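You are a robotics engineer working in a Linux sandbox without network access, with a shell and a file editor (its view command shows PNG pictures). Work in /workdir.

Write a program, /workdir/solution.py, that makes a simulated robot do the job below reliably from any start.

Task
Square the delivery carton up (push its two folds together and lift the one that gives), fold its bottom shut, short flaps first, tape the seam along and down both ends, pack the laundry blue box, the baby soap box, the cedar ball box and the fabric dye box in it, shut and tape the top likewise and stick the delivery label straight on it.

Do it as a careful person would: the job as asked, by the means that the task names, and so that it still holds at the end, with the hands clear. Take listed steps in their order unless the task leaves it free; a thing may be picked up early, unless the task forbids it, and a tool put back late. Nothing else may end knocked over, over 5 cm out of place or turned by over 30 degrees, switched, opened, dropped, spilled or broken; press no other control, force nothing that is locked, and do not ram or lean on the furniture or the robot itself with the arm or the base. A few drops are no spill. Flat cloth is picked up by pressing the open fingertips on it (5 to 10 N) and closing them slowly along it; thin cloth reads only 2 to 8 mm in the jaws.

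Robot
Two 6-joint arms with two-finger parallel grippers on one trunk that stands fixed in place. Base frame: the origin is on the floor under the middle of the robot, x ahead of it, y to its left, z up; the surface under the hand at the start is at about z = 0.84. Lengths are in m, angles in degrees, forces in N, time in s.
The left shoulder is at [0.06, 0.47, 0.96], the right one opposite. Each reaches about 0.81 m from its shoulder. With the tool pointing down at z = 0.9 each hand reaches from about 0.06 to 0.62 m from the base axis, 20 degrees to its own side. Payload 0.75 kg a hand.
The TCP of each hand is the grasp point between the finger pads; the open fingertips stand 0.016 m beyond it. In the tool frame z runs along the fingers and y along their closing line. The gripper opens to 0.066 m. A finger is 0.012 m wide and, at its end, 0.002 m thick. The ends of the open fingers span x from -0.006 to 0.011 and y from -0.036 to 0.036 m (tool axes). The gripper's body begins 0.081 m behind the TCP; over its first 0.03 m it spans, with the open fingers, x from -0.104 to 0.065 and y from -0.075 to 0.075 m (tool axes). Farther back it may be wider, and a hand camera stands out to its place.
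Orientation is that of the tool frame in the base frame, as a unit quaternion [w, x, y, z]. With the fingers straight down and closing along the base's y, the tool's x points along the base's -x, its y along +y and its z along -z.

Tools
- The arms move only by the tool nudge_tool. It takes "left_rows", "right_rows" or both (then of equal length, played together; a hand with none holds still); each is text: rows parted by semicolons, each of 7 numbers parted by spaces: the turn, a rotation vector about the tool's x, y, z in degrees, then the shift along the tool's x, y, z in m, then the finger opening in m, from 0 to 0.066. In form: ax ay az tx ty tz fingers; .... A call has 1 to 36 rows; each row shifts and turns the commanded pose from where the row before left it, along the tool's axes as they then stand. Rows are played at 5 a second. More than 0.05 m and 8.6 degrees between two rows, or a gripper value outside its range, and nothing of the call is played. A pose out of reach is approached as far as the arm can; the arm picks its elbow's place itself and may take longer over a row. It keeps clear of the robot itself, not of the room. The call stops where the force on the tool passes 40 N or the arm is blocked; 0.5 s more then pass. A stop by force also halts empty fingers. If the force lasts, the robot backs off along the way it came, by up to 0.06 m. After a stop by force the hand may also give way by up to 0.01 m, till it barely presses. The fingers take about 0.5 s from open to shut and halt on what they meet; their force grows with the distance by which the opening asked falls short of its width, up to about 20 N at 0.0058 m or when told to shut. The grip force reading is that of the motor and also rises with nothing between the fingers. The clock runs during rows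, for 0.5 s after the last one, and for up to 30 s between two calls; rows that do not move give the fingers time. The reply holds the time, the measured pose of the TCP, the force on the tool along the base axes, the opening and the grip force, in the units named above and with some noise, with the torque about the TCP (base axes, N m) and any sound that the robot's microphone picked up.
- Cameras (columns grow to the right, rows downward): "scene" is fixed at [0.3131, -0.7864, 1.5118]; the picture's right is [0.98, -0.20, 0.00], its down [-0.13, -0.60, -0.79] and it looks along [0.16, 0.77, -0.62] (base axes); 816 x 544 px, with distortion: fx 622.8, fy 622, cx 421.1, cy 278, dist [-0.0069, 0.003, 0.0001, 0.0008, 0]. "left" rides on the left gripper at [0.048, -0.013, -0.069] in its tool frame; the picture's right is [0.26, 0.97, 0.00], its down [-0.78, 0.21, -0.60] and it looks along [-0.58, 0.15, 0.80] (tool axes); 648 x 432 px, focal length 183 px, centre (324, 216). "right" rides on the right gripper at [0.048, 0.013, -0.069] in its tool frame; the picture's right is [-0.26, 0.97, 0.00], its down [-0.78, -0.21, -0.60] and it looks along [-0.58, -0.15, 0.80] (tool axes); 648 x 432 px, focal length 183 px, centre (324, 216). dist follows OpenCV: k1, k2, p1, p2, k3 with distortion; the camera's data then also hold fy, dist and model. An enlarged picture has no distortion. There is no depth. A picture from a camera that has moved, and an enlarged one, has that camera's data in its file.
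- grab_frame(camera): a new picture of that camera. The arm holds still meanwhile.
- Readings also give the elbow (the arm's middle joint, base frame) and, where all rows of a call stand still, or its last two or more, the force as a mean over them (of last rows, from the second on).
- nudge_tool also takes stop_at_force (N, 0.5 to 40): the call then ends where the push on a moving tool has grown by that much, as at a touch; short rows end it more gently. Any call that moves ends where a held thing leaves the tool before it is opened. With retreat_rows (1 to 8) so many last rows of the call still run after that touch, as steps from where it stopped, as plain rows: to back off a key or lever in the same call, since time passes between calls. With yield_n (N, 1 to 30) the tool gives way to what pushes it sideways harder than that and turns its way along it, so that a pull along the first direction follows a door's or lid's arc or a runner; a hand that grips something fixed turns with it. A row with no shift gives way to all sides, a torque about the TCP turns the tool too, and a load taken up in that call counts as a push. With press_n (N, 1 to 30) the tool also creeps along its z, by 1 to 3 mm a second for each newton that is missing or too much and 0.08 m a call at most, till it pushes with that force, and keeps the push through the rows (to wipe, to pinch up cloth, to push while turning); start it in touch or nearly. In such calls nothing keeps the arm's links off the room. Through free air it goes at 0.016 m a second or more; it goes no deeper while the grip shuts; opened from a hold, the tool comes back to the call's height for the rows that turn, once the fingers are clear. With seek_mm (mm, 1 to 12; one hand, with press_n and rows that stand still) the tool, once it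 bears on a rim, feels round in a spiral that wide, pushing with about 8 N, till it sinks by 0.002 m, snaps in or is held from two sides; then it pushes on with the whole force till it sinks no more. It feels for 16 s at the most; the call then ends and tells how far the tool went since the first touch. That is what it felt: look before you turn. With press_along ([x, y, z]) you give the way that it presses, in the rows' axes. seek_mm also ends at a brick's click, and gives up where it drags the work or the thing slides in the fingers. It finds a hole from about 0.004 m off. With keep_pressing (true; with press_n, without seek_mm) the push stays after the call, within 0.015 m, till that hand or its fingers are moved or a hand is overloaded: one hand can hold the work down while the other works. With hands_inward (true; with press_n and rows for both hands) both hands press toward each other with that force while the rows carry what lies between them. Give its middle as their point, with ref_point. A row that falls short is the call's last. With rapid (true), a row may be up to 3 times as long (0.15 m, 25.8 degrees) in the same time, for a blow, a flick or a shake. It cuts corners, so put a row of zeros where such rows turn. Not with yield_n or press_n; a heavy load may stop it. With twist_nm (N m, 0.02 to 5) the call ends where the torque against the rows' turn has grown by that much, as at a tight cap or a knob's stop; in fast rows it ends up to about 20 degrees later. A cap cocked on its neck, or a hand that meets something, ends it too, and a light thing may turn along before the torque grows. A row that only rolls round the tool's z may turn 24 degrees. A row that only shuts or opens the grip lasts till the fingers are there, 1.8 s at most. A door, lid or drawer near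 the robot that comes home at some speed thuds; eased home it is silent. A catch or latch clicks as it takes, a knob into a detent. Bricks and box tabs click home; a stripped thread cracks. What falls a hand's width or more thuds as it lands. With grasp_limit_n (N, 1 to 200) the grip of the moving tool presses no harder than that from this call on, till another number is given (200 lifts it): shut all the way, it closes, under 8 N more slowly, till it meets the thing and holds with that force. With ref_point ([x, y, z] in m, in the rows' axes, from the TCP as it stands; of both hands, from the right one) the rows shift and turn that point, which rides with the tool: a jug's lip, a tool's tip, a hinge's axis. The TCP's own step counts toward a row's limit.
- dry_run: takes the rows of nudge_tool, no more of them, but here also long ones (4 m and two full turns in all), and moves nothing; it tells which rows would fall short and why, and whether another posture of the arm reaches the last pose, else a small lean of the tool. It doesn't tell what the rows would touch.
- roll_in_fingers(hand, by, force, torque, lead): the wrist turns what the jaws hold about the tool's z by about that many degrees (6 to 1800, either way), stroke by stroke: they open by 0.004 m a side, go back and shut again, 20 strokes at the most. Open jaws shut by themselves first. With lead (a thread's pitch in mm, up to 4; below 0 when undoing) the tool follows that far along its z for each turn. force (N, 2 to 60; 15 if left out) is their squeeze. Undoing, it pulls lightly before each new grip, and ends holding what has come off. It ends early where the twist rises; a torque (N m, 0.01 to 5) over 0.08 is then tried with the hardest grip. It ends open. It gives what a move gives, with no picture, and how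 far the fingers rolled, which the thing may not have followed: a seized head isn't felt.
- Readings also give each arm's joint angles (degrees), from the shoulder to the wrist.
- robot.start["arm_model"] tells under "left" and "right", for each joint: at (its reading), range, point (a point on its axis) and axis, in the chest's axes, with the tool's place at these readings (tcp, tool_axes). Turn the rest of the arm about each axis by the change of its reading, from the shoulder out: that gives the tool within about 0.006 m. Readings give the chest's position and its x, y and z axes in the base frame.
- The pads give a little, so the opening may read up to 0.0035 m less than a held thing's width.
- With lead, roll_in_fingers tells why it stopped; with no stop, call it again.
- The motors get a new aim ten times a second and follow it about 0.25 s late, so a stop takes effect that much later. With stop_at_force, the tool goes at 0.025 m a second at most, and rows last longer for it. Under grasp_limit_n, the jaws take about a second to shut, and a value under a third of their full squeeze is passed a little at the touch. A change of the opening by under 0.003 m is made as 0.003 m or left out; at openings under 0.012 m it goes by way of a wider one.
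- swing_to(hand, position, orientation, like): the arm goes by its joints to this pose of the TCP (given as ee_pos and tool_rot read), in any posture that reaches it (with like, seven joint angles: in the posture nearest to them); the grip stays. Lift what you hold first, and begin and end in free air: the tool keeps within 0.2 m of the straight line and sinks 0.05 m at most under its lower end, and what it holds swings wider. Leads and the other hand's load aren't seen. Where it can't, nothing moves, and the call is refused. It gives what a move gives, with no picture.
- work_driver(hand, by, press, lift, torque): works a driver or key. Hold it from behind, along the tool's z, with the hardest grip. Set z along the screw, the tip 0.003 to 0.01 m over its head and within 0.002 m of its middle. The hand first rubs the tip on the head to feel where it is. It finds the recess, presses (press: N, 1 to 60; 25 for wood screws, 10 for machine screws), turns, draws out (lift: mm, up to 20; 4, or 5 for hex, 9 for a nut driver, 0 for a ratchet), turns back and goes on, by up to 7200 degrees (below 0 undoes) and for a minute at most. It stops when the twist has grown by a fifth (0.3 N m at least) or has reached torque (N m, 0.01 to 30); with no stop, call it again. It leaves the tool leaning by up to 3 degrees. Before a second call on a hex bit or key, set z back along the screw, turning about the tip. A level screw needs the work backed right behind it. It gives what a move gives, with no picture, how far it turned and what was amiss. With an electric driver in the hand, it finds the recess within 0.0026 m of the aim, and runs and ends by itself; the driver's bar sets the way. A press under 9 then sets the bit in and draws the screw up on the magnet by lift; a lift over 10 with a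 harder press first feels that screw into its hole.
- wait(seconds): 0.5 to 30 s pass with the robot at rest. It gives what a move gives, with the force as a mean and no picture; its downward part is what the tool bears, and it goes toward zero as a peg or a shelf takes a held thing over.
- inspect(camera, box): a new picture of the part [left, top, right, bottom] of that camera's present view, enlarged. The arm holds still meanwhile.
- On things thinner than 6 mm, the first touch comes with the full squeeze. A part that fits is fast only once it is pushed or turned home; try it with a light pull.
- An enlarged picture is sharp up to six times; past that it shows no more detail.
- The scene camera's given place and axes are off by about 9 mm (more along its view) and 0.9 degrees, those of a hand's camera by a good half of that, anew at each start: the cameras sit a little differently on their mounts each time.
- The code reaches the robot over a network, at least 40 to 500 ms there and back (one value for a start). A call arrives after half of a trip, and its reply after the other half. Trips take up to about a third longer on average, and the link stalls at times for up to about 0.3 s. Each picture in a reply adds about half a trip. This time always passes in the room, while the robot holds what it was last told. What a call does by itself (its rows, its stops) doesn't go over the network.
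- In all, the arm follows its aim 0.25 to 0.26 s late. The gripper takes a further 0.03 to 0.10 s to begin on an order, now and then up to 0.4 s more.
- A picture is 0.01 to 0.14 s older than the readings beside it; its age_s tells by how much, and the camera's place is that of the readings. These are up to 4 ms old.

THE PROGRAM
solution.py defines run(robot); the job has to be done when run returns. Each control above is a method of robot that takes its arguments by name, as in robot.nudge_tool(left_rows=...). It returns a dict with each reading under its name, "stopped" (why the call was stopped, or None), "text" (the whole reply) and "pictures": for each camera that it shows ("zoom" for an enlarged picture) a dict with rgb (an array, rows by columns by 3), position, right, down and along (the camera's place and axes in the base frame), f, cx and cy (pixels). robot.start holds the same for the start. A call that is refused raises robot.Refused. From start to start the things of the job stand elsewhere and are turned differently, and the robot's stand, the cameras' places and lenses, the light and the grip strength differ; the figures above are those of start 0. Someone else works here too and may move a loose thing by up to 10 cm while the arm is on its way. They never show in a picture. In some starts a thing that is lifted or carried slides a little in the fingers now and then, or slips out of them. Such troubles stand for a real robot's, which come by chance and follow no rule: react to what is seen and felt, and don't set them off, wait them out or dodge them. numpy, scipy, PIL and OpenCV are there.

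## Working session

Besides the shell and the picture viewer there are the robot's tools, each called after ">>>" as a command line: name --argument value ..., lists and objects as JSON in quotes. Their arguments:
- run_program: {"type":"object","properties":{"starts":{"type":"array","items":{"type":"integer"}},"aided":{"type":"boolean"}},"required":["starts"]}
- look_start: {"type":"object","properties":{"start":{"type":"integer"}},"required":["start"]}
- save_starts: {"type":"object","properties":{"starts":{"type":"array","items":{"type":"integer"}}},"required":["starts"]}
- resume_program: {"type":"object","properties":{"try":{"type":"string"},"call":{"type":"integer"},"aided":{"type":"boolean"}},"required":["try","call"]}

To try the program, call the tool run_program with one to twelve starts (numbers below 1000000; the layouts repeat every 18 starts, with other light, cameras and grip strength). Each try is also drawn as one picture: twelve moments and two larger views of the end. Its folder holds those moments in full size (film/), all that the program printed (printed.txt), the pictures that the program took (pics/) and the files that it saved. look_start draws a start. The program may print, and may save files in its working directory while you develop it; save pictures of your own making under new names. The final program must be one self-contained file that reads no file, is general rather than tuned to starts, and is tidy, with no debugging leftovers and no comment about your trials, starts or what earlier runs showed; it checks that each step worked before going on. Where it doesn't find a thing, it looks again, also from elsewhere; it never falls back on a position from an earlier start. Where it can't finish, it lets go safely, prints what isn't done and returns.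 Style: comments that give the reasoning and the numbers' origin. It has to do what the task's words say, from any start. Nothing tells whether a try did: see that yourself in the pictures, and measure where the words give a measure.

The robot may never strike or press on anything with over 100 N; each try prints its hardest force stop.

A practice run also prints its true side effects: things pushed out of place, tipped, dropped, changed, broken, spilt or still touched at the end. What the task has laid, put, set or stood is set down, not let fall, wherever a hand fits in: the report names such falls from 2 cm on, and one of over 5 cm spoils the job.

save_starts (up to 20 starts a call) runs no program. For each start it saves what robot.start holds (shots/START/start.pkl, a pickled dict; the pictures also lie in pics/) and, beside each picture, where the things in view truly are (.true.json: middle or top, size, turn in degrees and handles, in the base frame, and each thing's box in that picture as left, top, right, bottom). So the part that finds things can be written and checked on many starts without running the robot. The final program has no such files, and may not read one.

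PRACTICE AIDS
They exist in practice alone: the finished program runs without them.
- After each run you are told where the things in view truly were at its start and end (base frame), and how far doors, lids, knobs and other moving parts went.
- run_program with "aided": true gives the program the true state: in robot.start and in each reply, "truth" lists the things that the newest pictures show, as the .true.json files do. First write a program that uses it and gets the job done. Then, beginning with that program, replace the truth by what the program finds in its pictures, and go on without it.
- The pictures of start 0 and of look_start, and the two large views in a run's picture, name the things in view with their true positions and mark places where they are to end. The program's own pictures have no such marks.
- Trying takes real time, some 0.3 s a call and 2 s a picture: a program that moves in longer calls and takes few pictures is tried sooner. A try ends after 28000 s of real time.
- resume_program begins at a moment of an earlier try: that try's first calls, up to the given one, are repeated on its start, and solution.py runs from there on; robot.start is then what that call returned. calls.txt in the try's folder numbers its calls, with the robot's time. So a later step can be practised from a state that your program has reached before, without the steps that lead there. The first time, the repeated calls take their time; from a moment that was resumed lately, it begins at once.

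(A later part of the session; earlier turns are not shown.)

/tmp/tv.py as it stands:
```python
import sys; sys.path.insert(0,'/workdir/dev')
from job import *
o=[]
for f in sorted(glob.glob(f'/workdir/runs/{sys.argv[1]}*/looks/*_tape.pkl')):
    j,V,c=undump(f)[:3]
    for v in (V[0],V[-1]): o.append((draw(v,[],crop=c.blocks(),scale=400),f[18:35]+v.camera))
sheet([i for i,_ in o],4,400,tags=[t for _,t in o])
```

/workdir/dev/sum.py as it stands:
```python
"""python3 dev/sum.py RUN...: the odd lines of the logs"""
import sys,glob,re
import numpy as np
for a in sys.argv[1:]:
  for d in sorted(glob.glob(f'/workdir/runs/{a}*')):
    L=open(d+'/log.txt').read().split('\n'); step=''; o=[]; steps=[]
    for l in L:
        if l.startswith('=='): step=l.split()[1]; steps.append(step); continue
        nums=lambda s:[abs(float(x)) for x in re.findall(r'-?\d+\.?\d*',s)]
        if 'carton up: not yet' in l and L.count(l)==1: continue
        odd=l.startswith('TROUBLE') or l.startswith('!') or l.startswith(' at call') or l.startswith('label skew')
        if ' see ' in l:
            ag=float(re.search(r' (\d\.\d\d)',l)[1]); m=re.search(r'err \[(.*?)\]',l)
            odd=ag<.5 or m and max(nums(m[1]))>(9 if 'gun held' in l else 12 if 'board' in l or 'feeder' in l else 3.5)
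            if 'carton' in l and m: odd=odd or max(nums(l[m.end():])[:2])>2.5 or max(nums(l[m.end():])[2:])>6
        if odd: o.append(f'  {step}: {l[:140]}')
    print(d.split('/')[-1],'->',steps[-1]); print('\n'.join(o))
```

>>> run_program --starts '[0,2,4,14,1,3]' --aided true

```text
start 0: the program ran to its end; ended at 1236 s after 875 calls; force stops 0; side effects: none; picture: runs/110_start0/film.png
truly, at the start (base frame, m): laundry blue box middle [0.439, 0.193, 0.869], turned -89.0 degrees; delivery carton inside top [0.4, -0.115, 0.918], turned -90.0 degrees; baby soap box middle [0.442, 0.083, 0.868], turned -89.0 degrees; cedar ball box middle [0.354, 0.191, 0.87], turned -89.0 degrees; fabric dye box middle [0.357, 0.081, 0.867], turned -89.0 degrees; delivery label middle [0.566, 0.141, 0.926], turned -89.0 degrees; delivery carton left bottom flap middle [0.36, -0.08, 0.848], turned to 0.0 degrees (shut 90.0, open 0.0); goods board middle [0.486, 0.139, 0.845], turned -89.0 degrees; delivery carton front bottom flap middle [0.356, -0.115, 0.842], turned to 0.0 degrees (shut 90.0, open 0.0); delivery carton left wall middle [0.445, -0.08, 0.848], turned to 2.0 degrees (shut 90.0, open 0.0); delivery carton back bottom flap middle [0.356, -0.265, 0.851], turned to 0.0 degrees (shut 90.0, open 0.0); label feeder middle [0.592, 0.142, 0.888], turned -89.0 degrees; delivery carton right bottom flap middle [0.36, -0.3, 0.844], turned to -0.0 degrees (shut 90.0, open 0.0); delivery carton back wall middle [0.445, -0.265, 0.851], turned to 178.0 degrees (shut 90.0, open 0.0); delivery carton left top flap middle [0.53, -0.08, 0.848], turned to 0.0 degrees (shut 90.0, open 0.0); delivery carton front top flap middle [0.534, -0.115, 0.842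], turned to 0.0 degrees (shut 90.0, open 0.0)
truly, at the end (base frame, m): delivery carton middle [0.28, -0.175, 0.892], turned 134.0 degrees; delivery label middle [0.315, -0.148, 0.945], turned -135.0 degrees; red tape gun middle [0.461, -0.468, 0.88], turned 5.0 degrees; tape gun board middle [0.464, -0.473, 0.845], turned -86.0 degrees; delivery carton left top flap middle [0.385, -0.174, 0.939], turned to 89.8 degrees (shut 90.0, open 0.0); delivery carton left wall middle [0.412, -0.201, 0.892], turned to 88.6 degrees (shut 90.0, open 0.0); delivery carton front top flap middle [0.308, -0.149, 0.943], turned to 90.1 degrees (shut 90.0, open 0.0)
truly, parts that move: delivery carton left bottom flap turns from 90 (shut) to 0 (open) degrees: 0 at the start, -0.4 to 143.2 on the way, 89.7 at the end; delivery carton front bottom flap turns from 90 (shut) to 0 (open) degrees: 0 at the start, -0.1 to 90.3 on the way, 90 at the end; delivery carton left wall turns from 90 (shut) to 0 (open) degrees: 2 at the start, 2 to 132.5 on the way, 88.6 at the end; delivery carton back bottom flap turns from 90 (shut) to 0 (open) degrees: 0 at the start, 0 to 90.3 on the way, 90.1 at the end; delivery carton right bottom flap turns from 90 (shut) to 0 (open) degrees: -0 at the start, -0 to 149 on the way, 89.7 at the end; delivery carton back wall turns from 90 (shut) to 0 (open) degrees: 178 at the start, 47.5 to 178 on the way, 91.4 at the end; delivery carton left top flap turns from 90 (shut) to 0 (open) degrees: 0 at the start, 0 to 109.8 on the way, 89.8 at the end; delivery carton front top flap turns from 90 (shut) to 0 (open) degrees: 0 at the start, -60.9 to 90.3 on the way, 90.1 at the end

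start 2: the program ran to its end; ended at 1491 s after 798 calls; force stops 0; side effects: pc label on the floor; picture: runs/110_start2/film.png
truly, at the start (base frame, m): laundry blue box middle [0.489, 0.25, 0.869], turned -90.0 degrees; delivery carton inside top [0.45, -0.065, 0.918], turned -90.0 degrees; baby soap box middle [0.489, 0.14, 0.868], turned -90.0 degrees; cedar ball box middle [0.404, 0.25, 0.87], turned -90.0 degrees; fabric dye box middle [0.404, 0.14, 0.867], turned -90.0 degrees; delivery label middle [0.614, 0.195, 0.926], turned -90.0 degrees; delivery carton front bottom flap middle [0.406, -0.065, 0.842], turned to 0.0 degrees (shut 90.0, open 0.0); delivery carton left bottom flap middle [0.41, -0.03, 0.848], turned to 0.0 degrees (shut 90.0, open 0.0); delivery carton back bottom flap middle [0.406, -0.215, 0.851], turned to 0.0 degrees (shut 90.0, open 0.0); delivery carton right bottom flap middle [0.41, -0.25, 0.844], turned to -0.0 degrees (shut 90.0, open 0.0); delivery carton left wall middle [0.495, -0.03, 0.848], turned to 2.0 degrees (shut 90.0, open 0.0); goods board middle [0.534, 0.195, 0.845], turned -90.0 degrees; delivery carton back wall middle [0.495, -0.215, 0.851], turned to 178.0 degrees (shut 90.0, open 0.0); delivery carton right wall middle [0.495, -0.25, 0.844], turned to 2.0 degrees (shut 90.0, open 0.0); delivery carton left top flap middle [0.58, -0.03, 0.848], turned to 0.0 degrees (shut 90.0, open 0.0); label feeder middle [0.64, 0.194, 0.888], turned -90.0 degrees
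truly, at the end (base frame, m): delivery carton middle [0.328, -0.187, 0.892], turned 133.0 degrees; delivery carton right top flap middle [0.333, -0.079, 0.939], turned to 89.9 degrees (shut 90.0, open 0.0); delivery carton front top flap middle [0.356, -0.161, 0.943], turned to 90.2 degrees (shut 90.0, open 0.0); delivery carton right wall middle [0.306, -0.051, 0.892], turned to 88.3 degrees (shut 90.0, open 0.0); delivery carton back top flap middle [0.41, -0.105, 0.943], turned to 89.9 degrees (shut 90.0, open 0.0); delivery carton left top flap middle [0.433, -0.187, 0.939], turned to 89.9 degrees (shut 90.0, open 0.0); delivery carton back wall middle [0.438, -0.079, 0.892], turned to 91.7 degrees (shut 90.0, open 0.0); delivery carton left wall middle [0.46, -0.214, 0.892], turned to 88.3 degrees (shut 90.0, open 0.0); delivery carton back bottom flap middle [0.41, -0.105, 0.842], turned to 90.0 degrees (shut 90.0, open 0.0); red tape gun middle [0.523, -0.415, 0.88], turned -1.0 degrees; goods board middle [0.534, 0.195, 0.845], turned -90.0 degrees; tape gun board middle [0.524, -0.419, 0.845], turned -92.0 degrees; label feeder middle [0.64, 0.194, 0.888], turned -90.0 degrees
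truly, parts that move: delivery carton front bottom flap turns from 90 (shut) to 0 (open) degrees: 0 at the start, -0.1 to 90.3 on the way, 90 at the end; delivery carton left bottom flap turns from 90 (shut) to 0 (open) degrees: 0 at the start, -0.4 to 151.2 on the way, 89.7 at the end; delivery carton back bottom flap turns from 90 (shut) to 0 (open) degrees: 0 at the start, 0 to 90.3 on the way, 90 at the end; delivery carton right bottom flap turns from 90 (shut) to 0 (open) degrees: -0 at the start, -0 to 149.2 on the way, 89.7 at the end; delivery carton left wall turns from 90 (shut) to 0 (open) degrees: 2 at the start, 2 to 133.3 on the way, 88.3 at the end; delivery carton back wall turns from 90 (shut) to 0 (open) degrees: 178 at the start, 46.7 to 178 on the way, 91.7 at the end; delivery carton right wall turns from 90 (shut) to 0 (open) degrees: 2 at the start, 2 to 133.3 on the way, 88.3 at the end; delivery carton left top flap turns from 90 (shut) to 0 (open) degrees: 0 at the start, 0 to 111.4 on the way, 89.9 at the end
TROUBLE label the label does not show on the carton

start 4: the program ran to its end; ended at 1296 s after 899 calls; force stops 0; side effects: none; picture: runs/110_start4/film.png
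truly, at the start (base frame, m): laundry blue box middle [0.535, 0.15, 0.869], turned -90.0 degrees; delivery carton inside top [0.5, -0.165, 0.918], turned -90.0 degrees; baby soap box middle [0.535, 0.04, 0.868], turned -90.0 degrees; cedar ball box middle [0.45, 0.15, 0.87], turned -90.0 degrees; fabric dye box middle [0.45, 0.04, 0.867], turned -90.0 degrees; delivery label middle [0.66, 0.095, 0.926], turned -90.0 degrees; delivery carton front bottom flap middle [0.456, -0.165, 0.842], turned to 0.0 degrees (shut 90.0, open 0.0); delivery carton left bottom flap middle [0.46, -0.13, 0.848], turned to 0.0 degrees (shut 90.0, open 0.0); delivery carton back bottom flap middle [0.456, -0.315, 0.851], turned to 0.0 degrees (shut 90.0, open 0.0); delivery carton left wall middle [0.545, -0.13, 0.848], turned to 2.0 degrees (shut 90.0, open 0.0); delivery carton back wall middle [0.545, -0.315, 0.851], turned to 178.0 degrees (shut 90.0, open 0.0); delivery carton left top flap middle [0.63, -0.13, 0.848], turned to 0.0 degrees (shut 90.0, open 0.0); delivery carton front top flap middle [0.634, -0.165, 0.842], turned to 0.0 degrees (shut 90.0, open 0.0); delivery carton back top flap middle [0.634, -0.315, 0.851], turned to 0.0 degrees (shut 90.0, open 0.0)
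truly, at the end (base frame, m): delivery carton middle [0.379, -0.224, 0.892], turned 134.0 degrees; delivery label middle [0.406, -0.2, 0.945], turned -136.0 degrees; red tape gun middle [0.562, -0.544, 0.88], turned 1.0 degrees; tape gun board middle [0.565, -0.545, 0.845], turned -89.0 degrees; delivery carton left top flap middle [0.483, -0.223, 0.939], turned to 89.9 degrees (shut 90.0, open 0.0); delivery carton front top flap middle [0.406, -0.198, 0.943], turned to 90.2 degrees (shut 90.0, open 0.0); delivery carton left wall middle [0.51, -0.25, 0.892], turned to 88.0 degrees (shut 90.0, open 0.0); delivery carton back top flap middle [0.458, -0.141, 0.943], turned to 90.0 degrees (shut 90.0, open 0.0)
truly, parts that move: delivery carton front bottom flap turns from 90 (shut) to 0 (open) degrees: 0 at the start, -0.3 to 90.4 on the way, 90 at the end; delivery carton left bottom flap turns from 90 (shut) to 0 (open) degrees: 0 at the start, 0 to 143.5 on the way, 89.7 at the end; delivery carton back bottom flap turns from 90 (shut) to 0 (open) degrees: 0 at the start, -0.6 to 90.6 on the way, 90 at the end; delivery carton left wall turns from 90 (shut) to 0 (open) degrees: 2 at the start, 2 to 135 on the way, 88 at the end; delivery carton back wall turns from 90 (shut) to 0 (open) degrees: 178 at the start, 45 to 178 on the way, 92 at the end; delivery carton left top flap turns from 90 (shut) to 0 (open) degrees: 0 at the start, 0 to 111.3 on the way, 89.9 at the end; delivery carton front top flap turns from 90 (shut) to 0 (open) degrees: 0 at the start, -61 to 90.3 on the way, 90.2 at the end; delivery carton back top flap turns from 90 (shut) to 0 (open) degrees: 0 at the start, -64.8 to 90.5 on the way, 90 at the end

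start 14: the program ran to its end; ended at 1050 s after 726 calls; force stops 0; side effects: pc label is still touched; picture: runs/110_start14/film.png
truly, at the start (base frame, m): laundry blue box middle [0.485, 0.143, 0.869], turned -91.0 degrees; delivery carton inside top [0.45, -0.165, 0.918], turned -90.0 degrees; baby soap box middle [0.483, 0.033, 0.868], turned -91.0 degrees; cedar ball box middle [0.4, 0.145, 0.87], turned -91.0 degrees; fabric dye box middle [0.398, 0.035, 0.867], turned -91.0 degrees; delivery label middle [0.609, 0.086, 0.926], turned -91.0 degrees; delivery carton left bottom flap middle [0.41, -0.13, 0.848], turned to 0.0 degrees (shut 90.0, open 0.0); delivery carton front bottom flap middle [0.406, -0.165, 0.842], turned to 0.0 degrees (shut 90.0, open 0.0); delivery carton left wall middle [0.495, -0.13, 0.848], turned to 2.0 degrees (shut 90.0, open 0.0); delivery carton back bottom flap middle [0.406, -0.315, 0.851], turned to 0.0 degrees (shut 90.0, open 0.0); delivery carton right bottom flap middle [0.41, -0.35, 0.844], turned to -0.0 degrees (shut 90.0, open 0.0); delivery carton back wall middle [0.495, -0.315, 0.851], turned to 178.0 degrees (shut 90.0, open 0.0); delivery carton left top flap middle [0.58, -0.13, 0.848], turned to 0.0 degrees (shut 90.0, open 0.0); delivery carton front top flap middle [0.584, -0.165, 0.842], turned to 0.0 degrees (shut 90.0, open 0.0); delivery carton right wall middle [0.495, -0.35, 0.844], turned to 2.0 degrees (shut 90.0, open 0.0); delivery carton back top flap middle [0.584, -0.315, 0.851], turned to 0.0 degrees (shut 90.0, open 0.0)
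truly, at the end (base frame, m): delivery carton middle [0.351, -0.252, 0.892], turned 133.0 degrees; delivery label middle [0.267, -0.028, 1.124], turned -50.0 degrees; delivery carton front top flap middle [0.379, -0.226, 0.943], turned to 90.3 degrees (shut 90.0, open 0.0); delivery carton right top flap middle [0.355, -0.143, 0.939], turned to 90.0 degrees (shut 90.0, open 0.0); delivery carton right wall middle [0.327, -0.116, 0.892], turned to 87.4 degrees (shut 90.0, open 0.0); delivery carton left top flap middle [0.454, -0.252, 0.939], turned to 90.0 degrees (shut 90.0, open 0.0); delivery carton back top flap middle [0.43, -0.168, 0.943], turned to 90.0 degrees (shut 90.0, open 0.0); delivery carton back wall middle [0.458, -0.142, 0.892], turned to 92.6 degrees (shut 90.0, open 0.0); delivery carton left wall middle [0.481, -0.278, 0.892], turned to 87.4 degrees (shut 90.0, open 0.0); goods board middle [0.529, 0.087, 0.845], turned -91.0 degrees; label feeder middle [0.635, 0.086, 0.888], turned -91.0 degrees; red tape gun middle [0.516, -0.514, 0.88], turned 1.0 degrees; tape gun board middle [0.52, -0.519, 0.845], turned -90.0 degrees
truly, parts that move: delivery carton left bottom flap turns from 90 (shut) to 0 (open) degrees: 0 at the start, 0 to 154.4 on the way, 89.7 at the end; delivery carton front bottom flap turns from 90 (shut) to 0 (open) degrees: 0 at the start, -0.1 to 90.3 on the way, 90 at the end; delivery carton left wall turns from 90 (shut) to 0 (open) degrees: 2 at the start, 2 to 133 on the way, 87.4 at the end; delivery carton back bottom flap turns from 90 (shut) to 0 (open) degrees: 0 at the start, 0 to 90.3 on the way, 90 at the end; delivery carton right bottom flap turns from 90 (shut) to 0 (open) degrees: -0 at the start, -0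 to 151.7 on the way, 89.7 at the end; delivery carton back wall turns from 90 (shut) to 0 (open) degrees: 178 at the start, 47 to 178 on the way, 92.6 at the end; delivery carton left top flap turns from 90 (shut) to 0 (open) degrees: 0 at the start, 0 to 111.9 on the way, 90 at the end; delivery carton front top flap turns from 90 (shut) to 0 (open) degrees: 0 at the start, -63.1 to 90.3 on the way, 90.3 at the end
TROUBLE label the label does not show on the carton

start 1: the program ran to its end; ended at 1216 s after 816 calls; force stops 0; side effects: none; picture: runs/110_start1/film.png
truly, at the start (base frame, m): laundry blue box middle [0.427, 0.199, 0.869], turned -90.0 degrees; delivery carton inside top [0.4, -0.115, 0.918], turned -90.0 degrees; baby soap box middle [0.427, 0.089, 0.868], turned -90.0 degrees; cedar ball box middle [0.342, 0.2, 0.87], turned -90.0 degrees; fabric dye box middle [0.342, 0.09, 0.867], turned -90.0 degrees; delivery label middle [0.552, 0.143, 0.926], turned -90.0 degrees; delivery carton left bottom flap middle [0.36, -0.08, 0.848], turned to 0.0 degrees (shut 90.0, open 0.0); delivery carton front bottom flap middle [0.356, -0.115, 0.842], turned to 0.0 degrees (shut 90.0, open 0.0); delivery carton left wall middle [0.445, -0.08, 0.848], turned to 2.0 degrees (shut 90.0, open 0.0); delivery carton back bottom flap middle [0.356, -0.265, 0.851], turned to 0.0 degrees (shut 90.0, open 0.0); goods board middle [0.472, 0.144, 0.845], turned -90.0 degrees; delivery carton right bottom flap middle [0.36, -0.3, 0.844], turned to -0.0 degrees (shut 90.0, open 0.0); delivery carton back wall middle [0.445, -0.265, 0.851], turned to 178.0 degrees (shut 90.0, open 0.0); delivery carton left top flap middle [0.53, -0.08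, 0.848], turned to 0.0 degrees (shut 90.0, open 0.0); delivery carton front top flap middle [0.534, -0.115, 0.842], turned to 0.0 degrees (shut 90.0, open 0.0); label feeder middle [0.578, 0.143, 0.888], turned -90.0 degrees
truly, at the end (base frame, m): delivery carton middle [0.283, -0.179, 0.892], turned 136.0 degrees; delivery label middle [0.317, -0.149, 0.945], turned -133.0 degrees; red tape gun middle [0.463, -0.467, 0.88], turned -4.0 degrees; tape gun board middle [0.463, -0.47, 0.845], turned -95.0 degrees; delivery carton left top flap middle [0.386, -0.173, 0.939], turned to 89.8 degrees (shut 90.0, open 0.0); delivery carton left wall middle [0.415, -0.198, 0.892], turned to 87.4 degrees (shut 90.0, open 0.0); delivery carton front top flap middle [0.309, -0.152, 0.943], turned to 90.1 degrees (shut 90.0, open 0.0)
truly, parts that move: delivery carton left bottom flap turns from 90 (shut) to 0 (open) degrees: 0 at the start, 0 to 147.2 on the way, 89.7 at the end; delivery carton front bottom flap turns from 90 (shut) to 0 (open) degrees: 0 at the start, -0.8 to 90.3 on the way, 90 at the end; delivery carton left wall turns from 90 (shut) to 0 (open) degrees: 2 at the start, 2 to 132.8 on the way, 87.4 at the end; delivery carton back bottom flap turns from 90 (shut) to 0 (open) degrees: 0 at the start, -0.9 to 90.3 on the way, 90 at the end; delivery carton right bottom flap turns from 90 (shut) to 0 (open) degrees: -0 at the start, -0 to 145.6 on the way, 89.7 at the end; delivery carton back wall turns from 90 (shut) to 0 (open) degrees: 178 at the start, 47.2 to 178 on the way, 92.6 at the end; delivery carton left top flap turns from 90 (shut) to 0 (open) degrees: 0 at the start, 0 to 111 on the way, 89.8 at the end; delivery carton front top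 flap turns from 90 (shut) to 0 (open) degrees: 0 at the start, -59.9 to 90.3 on the way, 90.1 at the end

start 3: the program ran to its end; ended at 1169 s after 686 calls; force stops 0; side effects: none; picture: runs/110_start3/film.png
truly, at the start (base frame, m): laundry blue box middle [0.438, 0.287, 0.869], turned -90.0 degrees; delivery carton inside top [0.4, -0.015, 0.918], turned -90.0 degrees; baby soap box middle [0.439, 0.177, 0.868], turned -90.0 degrees; cedar ball box middle [0.353, 0.287, 0.87], turned -90.0 degrees; fabric dye box middle [0.354, 0.177, 0.867], turned -90.0 degrees; delivery label middle [0.564, 0.233, 0.926], turned -90.0 degrees; delivery carton front bottom flap middle [0.356, -0.015, 0.842], turned to 0.0 degrees (shut 90.0, open 0.0); delivery carton left bottom flap middle [0.36, 0.02, 0.848], turned to 0.0 degrees (shut 90.0, open 0.0); delivery carton back bottom flap middle [0.356, -0.165, 0.851], turned to 0.0 degrees (shut 90.0, open 0.0); delivery carton left wall middle [0.445, 0.02, 0.848], turned to 2.0 degrees (shut 90.0, open 0.0); delivery carton right bottom flap middle [0.36, -0.2, 0.844], turned to -0.0 degrees (shut 90.0, open 0.0); delivery carton back wall middle [0.445, -0.165, 0.851], turned to 178.0 degrees (shut 90.0, open 0.0); delivery carton right wall middle [0.445, -0.2, 0.844], turned to 2.0 degrees (shut 90.0, open 0.0); delivery carton left top flap middle [0.53, 0.02, 0.848], turned to 0.0 degrees (shut 90.0, open 0.0); delivery carton front top flap middle [0.534, -0.015, 0.842], turned to 0.0 degrees (shut 90.0, open 0.0); goods board middle [0.484, 0.232, 0.845], turned -90.0 degrees
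truly, at the end (base frame, m): delivery carton middle [0.279, -0.153, 0.892], turned 135.0 degrees; delivery label middle [0.314, -0.129, 0.945], turned -134.0 degrees; red tape gun middle [0.473, -0.383, 0.88], turned 2.0 degrees; tape gun board middle [0.477, -0.388, 0.845], turned -89.0 degrees; goods board middle [0.484, 0.233, 0.845], turned -90.0 degrees; delivery carton left wall middle [0.411, -0.176, 0.892], turned to 88.4 degrees (shut 90.0, open 0.0); delivery carton left top flap middle [0.383, -0.15, 0.939], turned to 89.8 degrees (shut 90.0, open 0.0); label feeder middle [0.59, 0.233, 0.888], turned -90.0 degrees
truly, parts that move: delivery carton front bottom flap turns from 90 (shut) to 0 (open) degrees: 0 at the start, -0.5 to 90.4 on the way, 90 at the end; delivery carton left bottom flap turns from 90 (shut) to 0 (open) degrees: 0 at the start, -1.1 to 152 on the way, 89.7 at the end; delivery carton back bottom flap turns from 90 (shut) to 0 (open) degrees: 0 at the start, 0 to 90.4 on the way, 90.1 at the end; delivery carton left wall turns from 90 (shut) to 0 (open) degrees: 2 at the start, 2 to 133.2 on the way, 88.4 at the end; delivery carton right bottom flap turns from 90 (shut) to 0 (open) degrees: -0 at the start, -0 to 150.5 on the way, 89.7 at the end; delivery carton back wall turns from 90 (shut) to 0 (open) degrees: 178 at the start, 46.8 to 178 on the way, 91.6 at the end; delivery carton right wall turns from 90 (shut) to 0 (open) degrees: 2 at the start, 2 to 89.6 on the way, 88.4 at the end; delivery carton left top flap turns from 90 (shut) to 0 (open) degrees: 0 at the start, 0 to 109.8 on the way, 89.8 at the end
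```

```bash
cd /workdir; sed -i "s/odd=l.startswith('TROUBLE')/if 'carton up: not yet' in l and L.count(l)==1: continue\n        odd=l.startswith('TROUBLE')/" dev/sum.py; python3 dev/sum.py 110_ | cut -c1-170 | head -90
```

```text
110_start0 -> finished
  tape: [201] see carton 0.72 [376 -166 966] s 125 sh 87 [54 91 52 90] err [2.6 -4.5 -0.4] 0.4 -3.9 [1 2 -1 2]
  tape: [260] see carton 0.75 [388 -157 965] s 128 sh 90 [86 90 86 90] err [0.2 5.4 -1.2] -1.9 -0.9 [-4 0 -4 0]
  tape2: [588] see gun 0.59 err [5.5 1.4 -0.1] yaw 0.5
  tape2: [598] see gun held 0.71 roller err [-3 -1 15] piv 2.1 true 0.0 [-66 17 -54]
  tape2: [610] see gun held 0.47 roller err [-6 -4 -5] piv 0.5 true 2.3 [-65 20 -49]
  tape2: [622] see carton 0.74 [338 -126 892] s 135 sh 89 [91 90 78 90] err [-0.1 -1.6 -0. ] 0.5 -0.1 [1 0 -13 0]
  tape2: ! tape the top: not yet
  tape2: [725] see gun held 0.56 roller err [-4 -4 -11] piv -0.6 true 1.8 [-70 21 -51]
  tape2: [737] see carton 0.73 [338 -127 892] s 135 sh 89 [86 90 78 90] err [-0.5 -1.4 0.2] 0.5 -0.1 [-4 0 -12 0]
  tape2: [785] see gun held 0.49 roller err [-4 7 -1] piv -6.3 true -5.6 [-69 16 -62]
  label: label skew 1.0823546670449957
110_start1 -> finished
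  survey: [59] see feeder 0.49 err [1.8 0. 0.4] yaw 0.0
  tape: [202] see carton 0.87 [371 -158 965] s 124 sh 92 [89 90 78 90] err [0.3 -1.2 -1.1] -0.2 -0.2 [-1 0 -12 0]
  tape: [202] see gun held 0.45 roller err [-3 -5 -5] piv -0.5 true 0.1 [-70 19 -52]
  turn: [300] see carton 0.89 [373 -154 966] s 127 sh 93 [79 90 86 90] err [-1. -0.2 -0.3] 0.3 -0.0 [-11 0 -5 0]
  tape2: [562] see gun held 0.73 roller err [-2 1 17] piv 2.3 true 0.4 [-71 17 -54]
  tape2: [574] see gun held 0.40 roller err [-1 -5 -1] piv 0.0 true 0.3 [-69 19 -52]
  tape2: [602] see carton 0.93 [343 -124 892] s 133 sh 87 [92 90 91 90] err [0.4 -0.9 0.4] -0.1 -0.2 [38 0 1 0]
  tape2: [607] see carton 0.93 [343 -124 893] s 133 sh 87 [90 90 90 90] err [0.6 -0.6 0.6] -0.2 -0.2 [36 1 28 1]
  tape2: [627] see carton 0.82 [345 -126 891] s 134 sh 87 [93 90 94 90] err [0. -1.3 -0.9] -0.2 -0.1 [39 1 41 1]
  tape2: [627] see gun held 0.49 roller err [-5 5 -1] piv -8.0 true -2.2 [-69 16 -56]
  tape2: ! tape the top: not yet
  tape2: [683] see gun held 0.52 roller err [-1 -5 -11] piv 0.2 true 1.9 [-71 19 -49]
  label: label skew 0.9024673570664845
110_start14 -> label
  tape: [206] see carton 0.85 [409 -170 965] s 119 sh 92 [90 90 79 90] err [-0.3 -0.3 -1.2] -0.5 -0.7 [-1 0 -11 -1]
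  tape: [206] see gun held 0.39 roller err [-7 -3 -6] piv -1.5 true 0.1 [-70 18 -52]
  tape: [236] see carton 0.91 [409 -164 964] s 119 sh 92 [90 90 90 90] err [1. 4. -3.] -0.4 -0.2 [-1 0 -1 -1]
  tape: [250] see carton 0.87 [416 -165 964] s 122 sh 93 [89 90 90 90] err [0.2 6.5 -2.8] -0.5 0.1 [-1 0 0 -1]
  tape2: [587] see carton 0.80 [381 -167 891] s 134 sh 87 [91 90 78 90] err [-0. -0.5 -0.8] 0.0 -0.3 [0 0 -12 0]
  tape2: [587] see gun held 0.35 roller err [-5 -3 -5] piv -2.0 true -0.2 [-71 18 -53]
  home: [654] see gun 0.54 err [5.7 -1.3 -0.2] yaw 0.0
  home: [665] see gun 0.82 err [3.8 0.6 -0. ] yaw 1.0
  label: ! stick the label on: the left hand cannot reach [0.325 -0.159 1.003]
  label:  at call 688 rows:252 < play:312 < move:289 < stick_label:64 < put_label:11 < attempt:79
  label: [699] see carton 0.81 [380 -165 892] s 134 sh 87 [86 90 82 88] err [0.2 0.2 -0.4] 0.1 -0.6 [-4 0 -8 -2]
  label: ! stick the label on: not yet
  label: [724] see carton 0.66 [401 -196 892] s 133 sh 87 [85 90 82 86] err [0.4 -0.5 -0.1] 0.0 -0.5 [-5 0 -8 -4]
  label: [727] see label 0.12 err [63.2 -169.5 -178.6] yaw -88.0 tilt 149
  label: TROUBLE the label does not show on the carton call 727
  label:  at call 727 is_labelled:18 < achieve:70 < go:81
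110_start2 -> label
  survey: [58] see gun 0.83 err [4. 1.6 -0.1] yaw 1.1
  survey: [58] see feeder 0.42 err [9.7 0.8 0.4] yaw 0.3
  tape: [166] see gun 0.88 err [4.3 1. -0.1] yaw 1.1
  tape: [168] see gun 0.69 err [6.1 0.9 -0.2] yaw 0.8
  tape: [178] see gun 0.59 err [4. 0.8 -0.1] yaw 0.5
  tape: [203] see carton 0.82 [419 -153 966] s 119 sh 92 [90 90 80 90] err [0.5 -0.7 -0.1] -0.2 -0.1 [-1 0 -10 0]
  tape: [203] see gun held 0.46 roller err [-2 -4 -4] piv -0.8 true -0.4 [-69 19 -53]
  tape: [215] see carton 0.80 [419 -153 966] s 119 sh 92 [89 90 79 90] err [0.5 -0.6 -0.3] -0.3 0.3 [-1 0 -11 0]
  tape: [243] see carton 0.88 [422 -154 964] s 120 sh 92 [90 90 83 90] err [-0. -0.8 -2.6] -0.7 -0.0 [-1 0 -7 0]
  tape2: [545] see gun 0.53 err [8.8 -0.5 -0.2] yaw 0.8
  tape2: ! tape the top: not yet
  tape2: [647] see gun 0.53 err [4.6 0.5 -0. ] yaw 0.2
  tape2: [676] see carton 0.80 [386 -139 891] s 134 sh 88 [88 90 77 90] err [-0.8 -1.1 -0.8] -0.0 -0.1 [-3 0 -13 0]
  home: [734] see gun 0.54 err [3.8 1.1 -0.1] yaw 0.8
  home: [742] see gun 0.88 err [3.8 0.9 -0.1] yaw 1.0
  home: [746] see carton 0.87 [385 -136 892] s 134 sh 88 [88 90 81 90] err [-0. -0.1 -0. ] 0.2 -0.1 [-2 0 -9 0]
  label: ! stick the label on: the left hand cannot reach [0.33 -0.131 1.012]
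  label:  at call 764 rows:252 < play:312 < move:289 < stick_label:62 < put_label:11 < attempt:79
  label: [774] see carton 0.67 [385 -137 892] s 134 sh 88 [88 90 80 90] err [-0.3 -0.5 -0. ] 0.2 -0.1 [-2 0 -10 0]
  label: ! stick the label on: not yet
  label: [796] see carton 0.89 [383 -137 892] s 133 sh 88 [86 90 80 90] err [-0.4 -0.6 -0.1] 0.2 -0.2 [-3 0 -10 0]
  label: [799] see label 0.10 [0.361 -0.178 0.945]
  label: TROUBLE the label does not show on the carton call 799
  label:  at call 799 is_labelled:18 < achieve:70 < go:81
110_start3 -> finished
  survey: [57] see gun 0.78 err [4.5 0.3 -0.1] yaw 1.2
  tape: [169] see gun 0.88 err [4.5 -0.6 -0.1] yaw 1.2
  tape: [180] see gun 0.66 err [3.8 -0.3 -0. ] yaw 0.7
  tape: [203] see gun held 0.45 roller err [2 -1 -3] piv -0.1 true -0.5 [-69 17 -52]
  tape: [216] see carton 0.78 [375 -145 966] s 123 sh 92 [88 90 75 90] err [-0. -1. 0.] -0.0 0.4 [-3 -1 -16 -1]
  tape2: [542] see gun 0.81 err [4.1 -0.9 -0.1] yaw 0.4
  tape2: [544] see gun 0.64 err [6.6 -0.9 -0.2] yaw 0.5
  tape2: [565] see carton 0.85 [335 -102 893] s 136 sh 88 [89 90 77 90] err [-0.7 -1.9 0.4] -0.4 -0.1 [-1 0 -13 0]
  tape2: [565] see gun held 0.43 roller err [0 0 -5] piv -0.9 true -0.3 [-67 16 -52]
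  tape2: [577] see carton 0.88 [335 -102 893] s 136 sh 88 [89 90 79 90] err [-0.7 -1.9 0.5] -0.3 -0.1 [-1 0 -11 0]
  home: [630] see gun 0.62 err [5.3 0.3 -0. ] yaw 0.1
  home: [642] see carton 0.91 [335 -99 892] s 136 sh 88 [86 90 82 90] err [0.6 -0.5 0.1] 0.0 -0.1 [-4 0 -8 0]
  label: [682] see carton 0.82 [334 -97 892] s 136 sh 88 [87 90 77 90] err [0.4 -0.2 0.2] 0.1 -0.2 [-3 0 -13 0]
  label: label skew 0.6470075508271123
110_start4 -> finished
  survey: [57] see feeder 0.43 err [0.4 -0.3 0.4] yaw -1.5
  short: [134] see carton 0.82 [431 -166 966] s 117 sh 90 [1 67 -1 74] err [0.8 0.5 0. ] -0.1 -0.4 [1 2 -1 7]
  crease: ! crease the short bottom flaps: not yet
  long: [187] see carton 0.81 [453 -169 966] s 125 sh 92 [56 89 52 92] err [1.5 0.4 0.2] 0.1 0.1 [3 1 -1 -7]
  tape: [251] see carton 0.74 [433 -163 967] s 122 sh 90 [88 90 74 90] err [2.2 -0.8 -1.3] -0.3 -1.3 [-2 0 -16 -9]
  tape: [264] see carton 0.83 [430 -162 967] s 122 sh 90 [80 90 86 90] err [1.8 -0.8 -1.4] -0.2 -1.5 [-10 0 -4 -9]
```

```bash
cd /workdir; sed -i "s/ or max(nums(l\[m.end():\])\[2:\])>6/ or max(nums(l[m.end():])[2:])>(20 if step in ('tape','tape2','turn','home','label') else 7)/; s/9 if 'gun held' in l/9 if 'gun' in l/; s/odd=ag<.5 or/odd=ag<(.3 if 'gun held' in l or 'feeder' in l else .5) or/" dev/sum.py; python3 dev/sum.py 110_start4 | cut -c1-170 | tail -n +4;  cat src/q_label.py; for s in 0 1 2; do sed -n '/== tape2/,/== home/p' runs/110_start$s/log.txt | tr -d '\n' | sed 's/tape -1/\ntape -1/g; s/tape 0/\ntape 0/g; s/tape 1/\ntape 1/g; s/\[\([0-9]*\)\] see/\n/g' | grep '^tape' | cut -c1-100; done
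```

```text
  tape2:  at call 649 over_the_top:160 < tape_first_wall:241 < tape:214 < <lambda>:51 < attempt:79
  tape2: ! tape the top: not yet
  tape2: ! tape the top: the gun cannot be brought round the first edge
  tape2:  at call 716 over_the_top:160 < tape_first_wall:241 < tape:214 < <lambda>:51 < attempt:79
  tape2: ! tape the top: not yet
  label: label skew -0.32014631193243304
from p_pack import *
# ---------------------------------------------------------------- the label

PINCH = 0.012  # how far onto the label the fingertips go


class Labelling:
    def put_label(self):
        if not len(self.held['left']):
            self.take_label()
        self.stick_label()

    def is_labelled(self):
        if self.label.pose or len(self.held['left']):
            return False
        views = self.shots('left', 'right', 'scene')
        if not self.search(self.label, views, self.carton.pose * Pose((0, 0.036, LID + 0.001)), 0.03, range(-20, 21, 5), 0.5):
            raise Trouble('the label does not show on the carton')
        skew = wrap(heading(self.label.pose.R[:, 0]) - self.carton.seam, 180)
        print('label skew', skew)
        if abs(skew) > 8:
            raise Trouble(f'the label sticks {abs(skew):.0f} degrees askew')
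        return True

    def take_label(self):
        """Pinch the end that stands out over the feeder. The hand dips so that its rail clears the board."""
        self.see(self.label, self.left)
        rig, left, label = self.rig, self.left, self.label.pose
        at = tip(label((PINCH - LABEL[0] / 2, 0, 0)), label.R @ aim(0, 18, 90))
        self.travel(left, at + label.R @ vec(-0.035, 0, 0.012), 0.022, like=vec(-50, 30, 100, -75, -54, 136))
        rig.move({left: at + label.R @ vec(-0.022, 0, 0)})
        rig.settle(left)
        rig.move({left: [at, 0.0]}, speed=0.04, hold=2)
        rig.move({left: [at + label.R @ vec(*step) for step in ((-0.01, 0, 0.02), (-0.07, 0, 0.06), (-0.13, 0, 0.1))]},
                 speed=0.05)
        view, place = self.shot('scene'), label([(x, y, 0) for x in (-0.02, 0, 0.02, 0.04) for y in (-0.03, 0, 0.03)])
        if likeness(view.sample(view.pixels(place)), ['white'])[view.sees(place)].sum() > 6:
            raise Trouble('the label has stayed on its feeder')
        self.label.pose = None
        self.held['left'] = aim(0, 18, 90).T @ vec(0.085, 0, -0.05) + vec((-0.04, 0, TIP), (0.04, 0, TIP))

    def stick_label(self):
        """The label goes lengthwise on the near long flap, as the instruction sheet shows it.

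        Its free end hangs 50 mm down, 85 mm ahead of the fingers. That end is set down first and the hand sinks
        backward. The right fingers keep it in place while the left ones slide off the glue, and press it down all
        over; wiping would drag the carton along."""
        carton, rig, left, right = self.carton, self.rig, self.left, self.right
        y = 0.036

        def holding(x, height):
            return tip(carton.pose((x, y, LID + height)), aim(carton.seam - 180, 22, 90))

        def dab(x, height, force=0):
            return right.pressing(tip(carton.pose((x, y, LID + 0.003 + height)), aim(carton.seam, 55)), -force * Z)

        def press(*places):
            rig.move({right: [pose for x in places for pose in (dab(x, 0.012), dab(x, 0, 7), dab(x, 0, 7), dab(x, 0.012))]},
                     speed=0.04)

        self.travel(left, holding(0.028, 0.085))
        rig.move({left: holding(0.028, 0.062)})
        rig.settle(left)
        rig.move({left: [holding(0.028, 0.048), holding(0.038, 0.028), holding(0.043, 0.011)]}, speed=0.03)
        self.travel(right, dab(-0.047, 0.04), 0.054)
        rig.settle(right)
        press(-0.047, -0.028, -0.009)
        rig.move({right: dab(-0.009, 0, 6)}, speed=0.04)
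        rig.move({left: [0.008, holding(0.07, 0.011), holding(0.13, 0.04)]}, speed=0.03)
        self.held['left'] = ()
        rig.move({right: dab(-0.009, 0.012)}, speed=0.04)
        press(0.009, 0.028, 0.047)
        rig.move({right: 0.016})
        press(0.047, 0.028, 0.009, -0.009, -0.028, -0.047)
        rig.move({right: dab(-0.047, 0.06)})
tape -1 [16 17 14 13 14 15 12 12 12 11 12 13]
tape 0 [54 53 17 0 0 2 56 55 55 54 55 53 53 48]
tape 1 [60 62 59 59 59 61 60 59 60 60 59 59]! tape the top: not yet
tape -1 [15 15 15 14 12 12 13 12 11 13 14 13]
tape 0 [54 53 53 53 54 55 55 55 55 55 56 53 52 47]
tape 1 [61 61 58 58 60 58 59 60 58 58 57 58]== home call 807 t=871 made 799
tape -1 [13 12 11 11 11 10 10 10 10 10 11 10]
tape 0 [52 53 53 53 54 53 53 54 53 53 52 52 49 48]
tape 1 [59 62 61 59 60 59 60 61 61 60 59 60]== home call 748 t=830 made 739
tape -1 [8 8 6 8 6 6 6 7 5 6 6 6]
tape 0 [57 53 53 53 54 55 53 54 56 55 55 55 54 48]
tape 1 [65 64 62 60 61 59 61 62 61 60 59 59]! tape the top: not yet
tape -1 [9 9 8 8 8 8 6 6 6 6 7 7]
tape 0 [57 54 53 53 53 54 54 55 54 55 55 55 50 49]
tape 1 [65 62 62 60 62 61 61 59 59 57 59 59]== home call 732 t=896 made 719
```

```bash
cd /workdir; sed -i "s#f'/workdir/runs/{sys.argv\[1\]}\*/looks/\*_tape.pkl'#f'/workdir/runs/{sys.argv[1]}*/looks/{sys.argv[2]}_tape.pkl'#" /tmp/tv.py; cp /tmp/tv.py dev/tv.py; python3 dev/tv.py '110_start[012]' '[6-9]*'; python3 dev/tr.py 110_start1 574 604
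```

```text
574 dC 0 -1 0 / -0.1 -0.0 0.1 sh87 53 89 50 89 | L 73 1 69 | ro -186 37 209 ax 0 -57 defl 2 -2 -1
575 dC 0 -1 0 / -0.1 -0.0 0.1 sh87 53 89 50 89 | L 73 1 69 | ro -186 37 209 ax 0 -57 defl 2 -2 -1
576 dC 0 -1 0 / -0.1 -0.0 0.1 sh87 53 89 50 89 | L 73 1 69 | ro -186 37 209 ax 0 -57 defl 2 -2 -1
577 dC 0 -1 0 / -0.1 -0.0 0.1 sh87 53 89 50 89 | L 72 1 68 | ro -186 37 209 ax 0 -57 defl 1 -2 -1
578 dC 0 -1 0 / -0.1 -0.0 0.1 sh87 53 89 50 89 | L 74 -1 66 | ro -185 35 209 ax 0 -57 defl 1 -1 0
579 dC 0 -1 0 / -0.1 -0.0 0.1 sh87 53 89 50 89 | L 73 -1 69 | ro -185 35 209 ax 0 -57 defl 1 -1 0
580 dC 0 -1 0 / -0.1 0.0 0.1 sh87 90 90 90 90 | L 72 -1 4 | ro -186 37 211 ax 0 -57 defl 1 -1 1
581 dC 0 -1 0 / -0.1 0.0 0.1 sh87 90 90 90 90 | L 72 -1 4 | ro -186 36 325 ax 0 -57 defl 0 -2 116
583 dC 0 -1 0 / -0.1 0.0 0.1 sh87 90 90 90 90 | L 72 -1 4 | ro -240 72 127 ax -33 44 defl -51 39 -207
584 dC 0 -1 0 / -0.1 0.0 0.1 sh87 90 90 90 90 | L 72 -1 4 | ro -180 61 64 ax 1 0 defl 67 -10 -62
585 dC 0 -1 0 / -0.1 0.0 0.1 sh87 90 90 90 90 | L 72 -1 4 | ro -180 3 5 ax 0 0 defl -1 -59 -65
586 dC 0 0 0 / 0.0 0.0 0.1 sh87 90 90 90 90 | L 72 -1 4 | ro -180 0 5 ax 1 -1 defl 0 1 -6
587 dC 0 0 0 / 0.0 0.0 0.1 sh87 90 90 90 90 | L 72 -1 4 | ro -180 1 5 ax 1 0 defl 0 1 -6
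588 dC 0 0 1 / 0.5 -0.2 -0.1 sh87 90 90 90 90 | L 72 -1 4 | ro -141 2 -57 ax 1 0 defl -2 2 -8
589 dC 0 0 1 / 0.5 -0.2 -0.1 sh87 90 90 90 90 | L 72 -1 4 | ro -141 0 -53 ax 1 0 defl -1 1 -6
590 dC 0 0 1 / 0.5 -0.2 -0.1 sh87 90 90 90 90 | L 72 -1 4 | ro -127 0 -45 ax 2 0 defl -12 1 -13 rip
591 dC 0 0 1 / 0.5 -0.2 -0.2 sh87 90 90 90 90 | L 72 -1 4 | ro -127 1 -45 ax 2 0 defl -12 -1 -9
592 dC 0 0 1 / 0.5 -0.2 -0.2 sh87 90 90 90 90 | L 72 -1 4 | ro -127 4 -49 ax 1 0 defl -12 -1 -9
593 dC 0 0 1 / 0.5 -0.2 -0.2 sh87 90 90 90 90 | L 72 -1 4 | ro -128 8 -36 ax 0 1 defl -11 2 -15
594 dC 0 0 1 / 0.5 -0.2 -0.2 sh87 90 90 90 90 | L 72 -1 4 | ro -127 7 -31 ax 0 1 defl -12 1 -16 rip
595 dC 0 0 1 / 0.5 -0.2 -0.2 sh87 90 90 90 90 | L 72 -1 4 | ro -127 4 -13 ax 0 1 defl -13 1 -18 rip
596 dC 0 0 1 / 0.5 -0.2 -0.2 sh87 90 90 90 90 | L 72 -1 4 | ro -126 6 -9 ax 0 1 defl -13 1 -18
597 dC 0 0 1 / 0.5 -0.2 -0.2 sh87 90 90 90 90 | L 72 -1 4 | ro -134 10 -3 ax -1 2 defl -1 3 -8
598 dC 0 0 1 / 0.5 -0.2 -0.2 sh87 90 90 90 90 | L 72 -1 4 | ro -134 10 -3 ax -1 2 defl -1 3 -8
599 dC 0 0 1 / 0.5 -0.2 -0.2 sh87 90 90 90 90 | L 72 -1 4 | ro -135 9 -4 ax -1 2 defl -1 3 -8
600 dC 0 0 1 / 0.5 -0.2 -0.3 sh87 90 90 90 90 | L 72 -1 4 | ro -107 5 15 ax 10 1 defl 4 1 -8
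601 dC 0 0 1 / 0.5 -0.2 -0.3 sh87 90 90 90 90 | L 72 -1 4 | ro -106 6 15 ax 10 1 defl 5 1 -8
602 dC 0 0 1 / 0.5 -0.2 -0.3 sh87 90 90 90 90 | L 72 -1 4 | ro -108 2 23 ax 10 1 defl 4 -1 -5
603 dC 0 0 1 / 0.5 -0.2 -0.2 sh87 90 90 90 90 | L 72 -1 4 | ro -101 2 13 ax 10 0 defl -1 -1 1 rip
604 dC 0 0 1 / 0.5 -0.2 -0.3 sh87 90 90 90 90 | L 72 -1 4 | ro -107 3 13 ax 10 0 defl -5 -4 6
```

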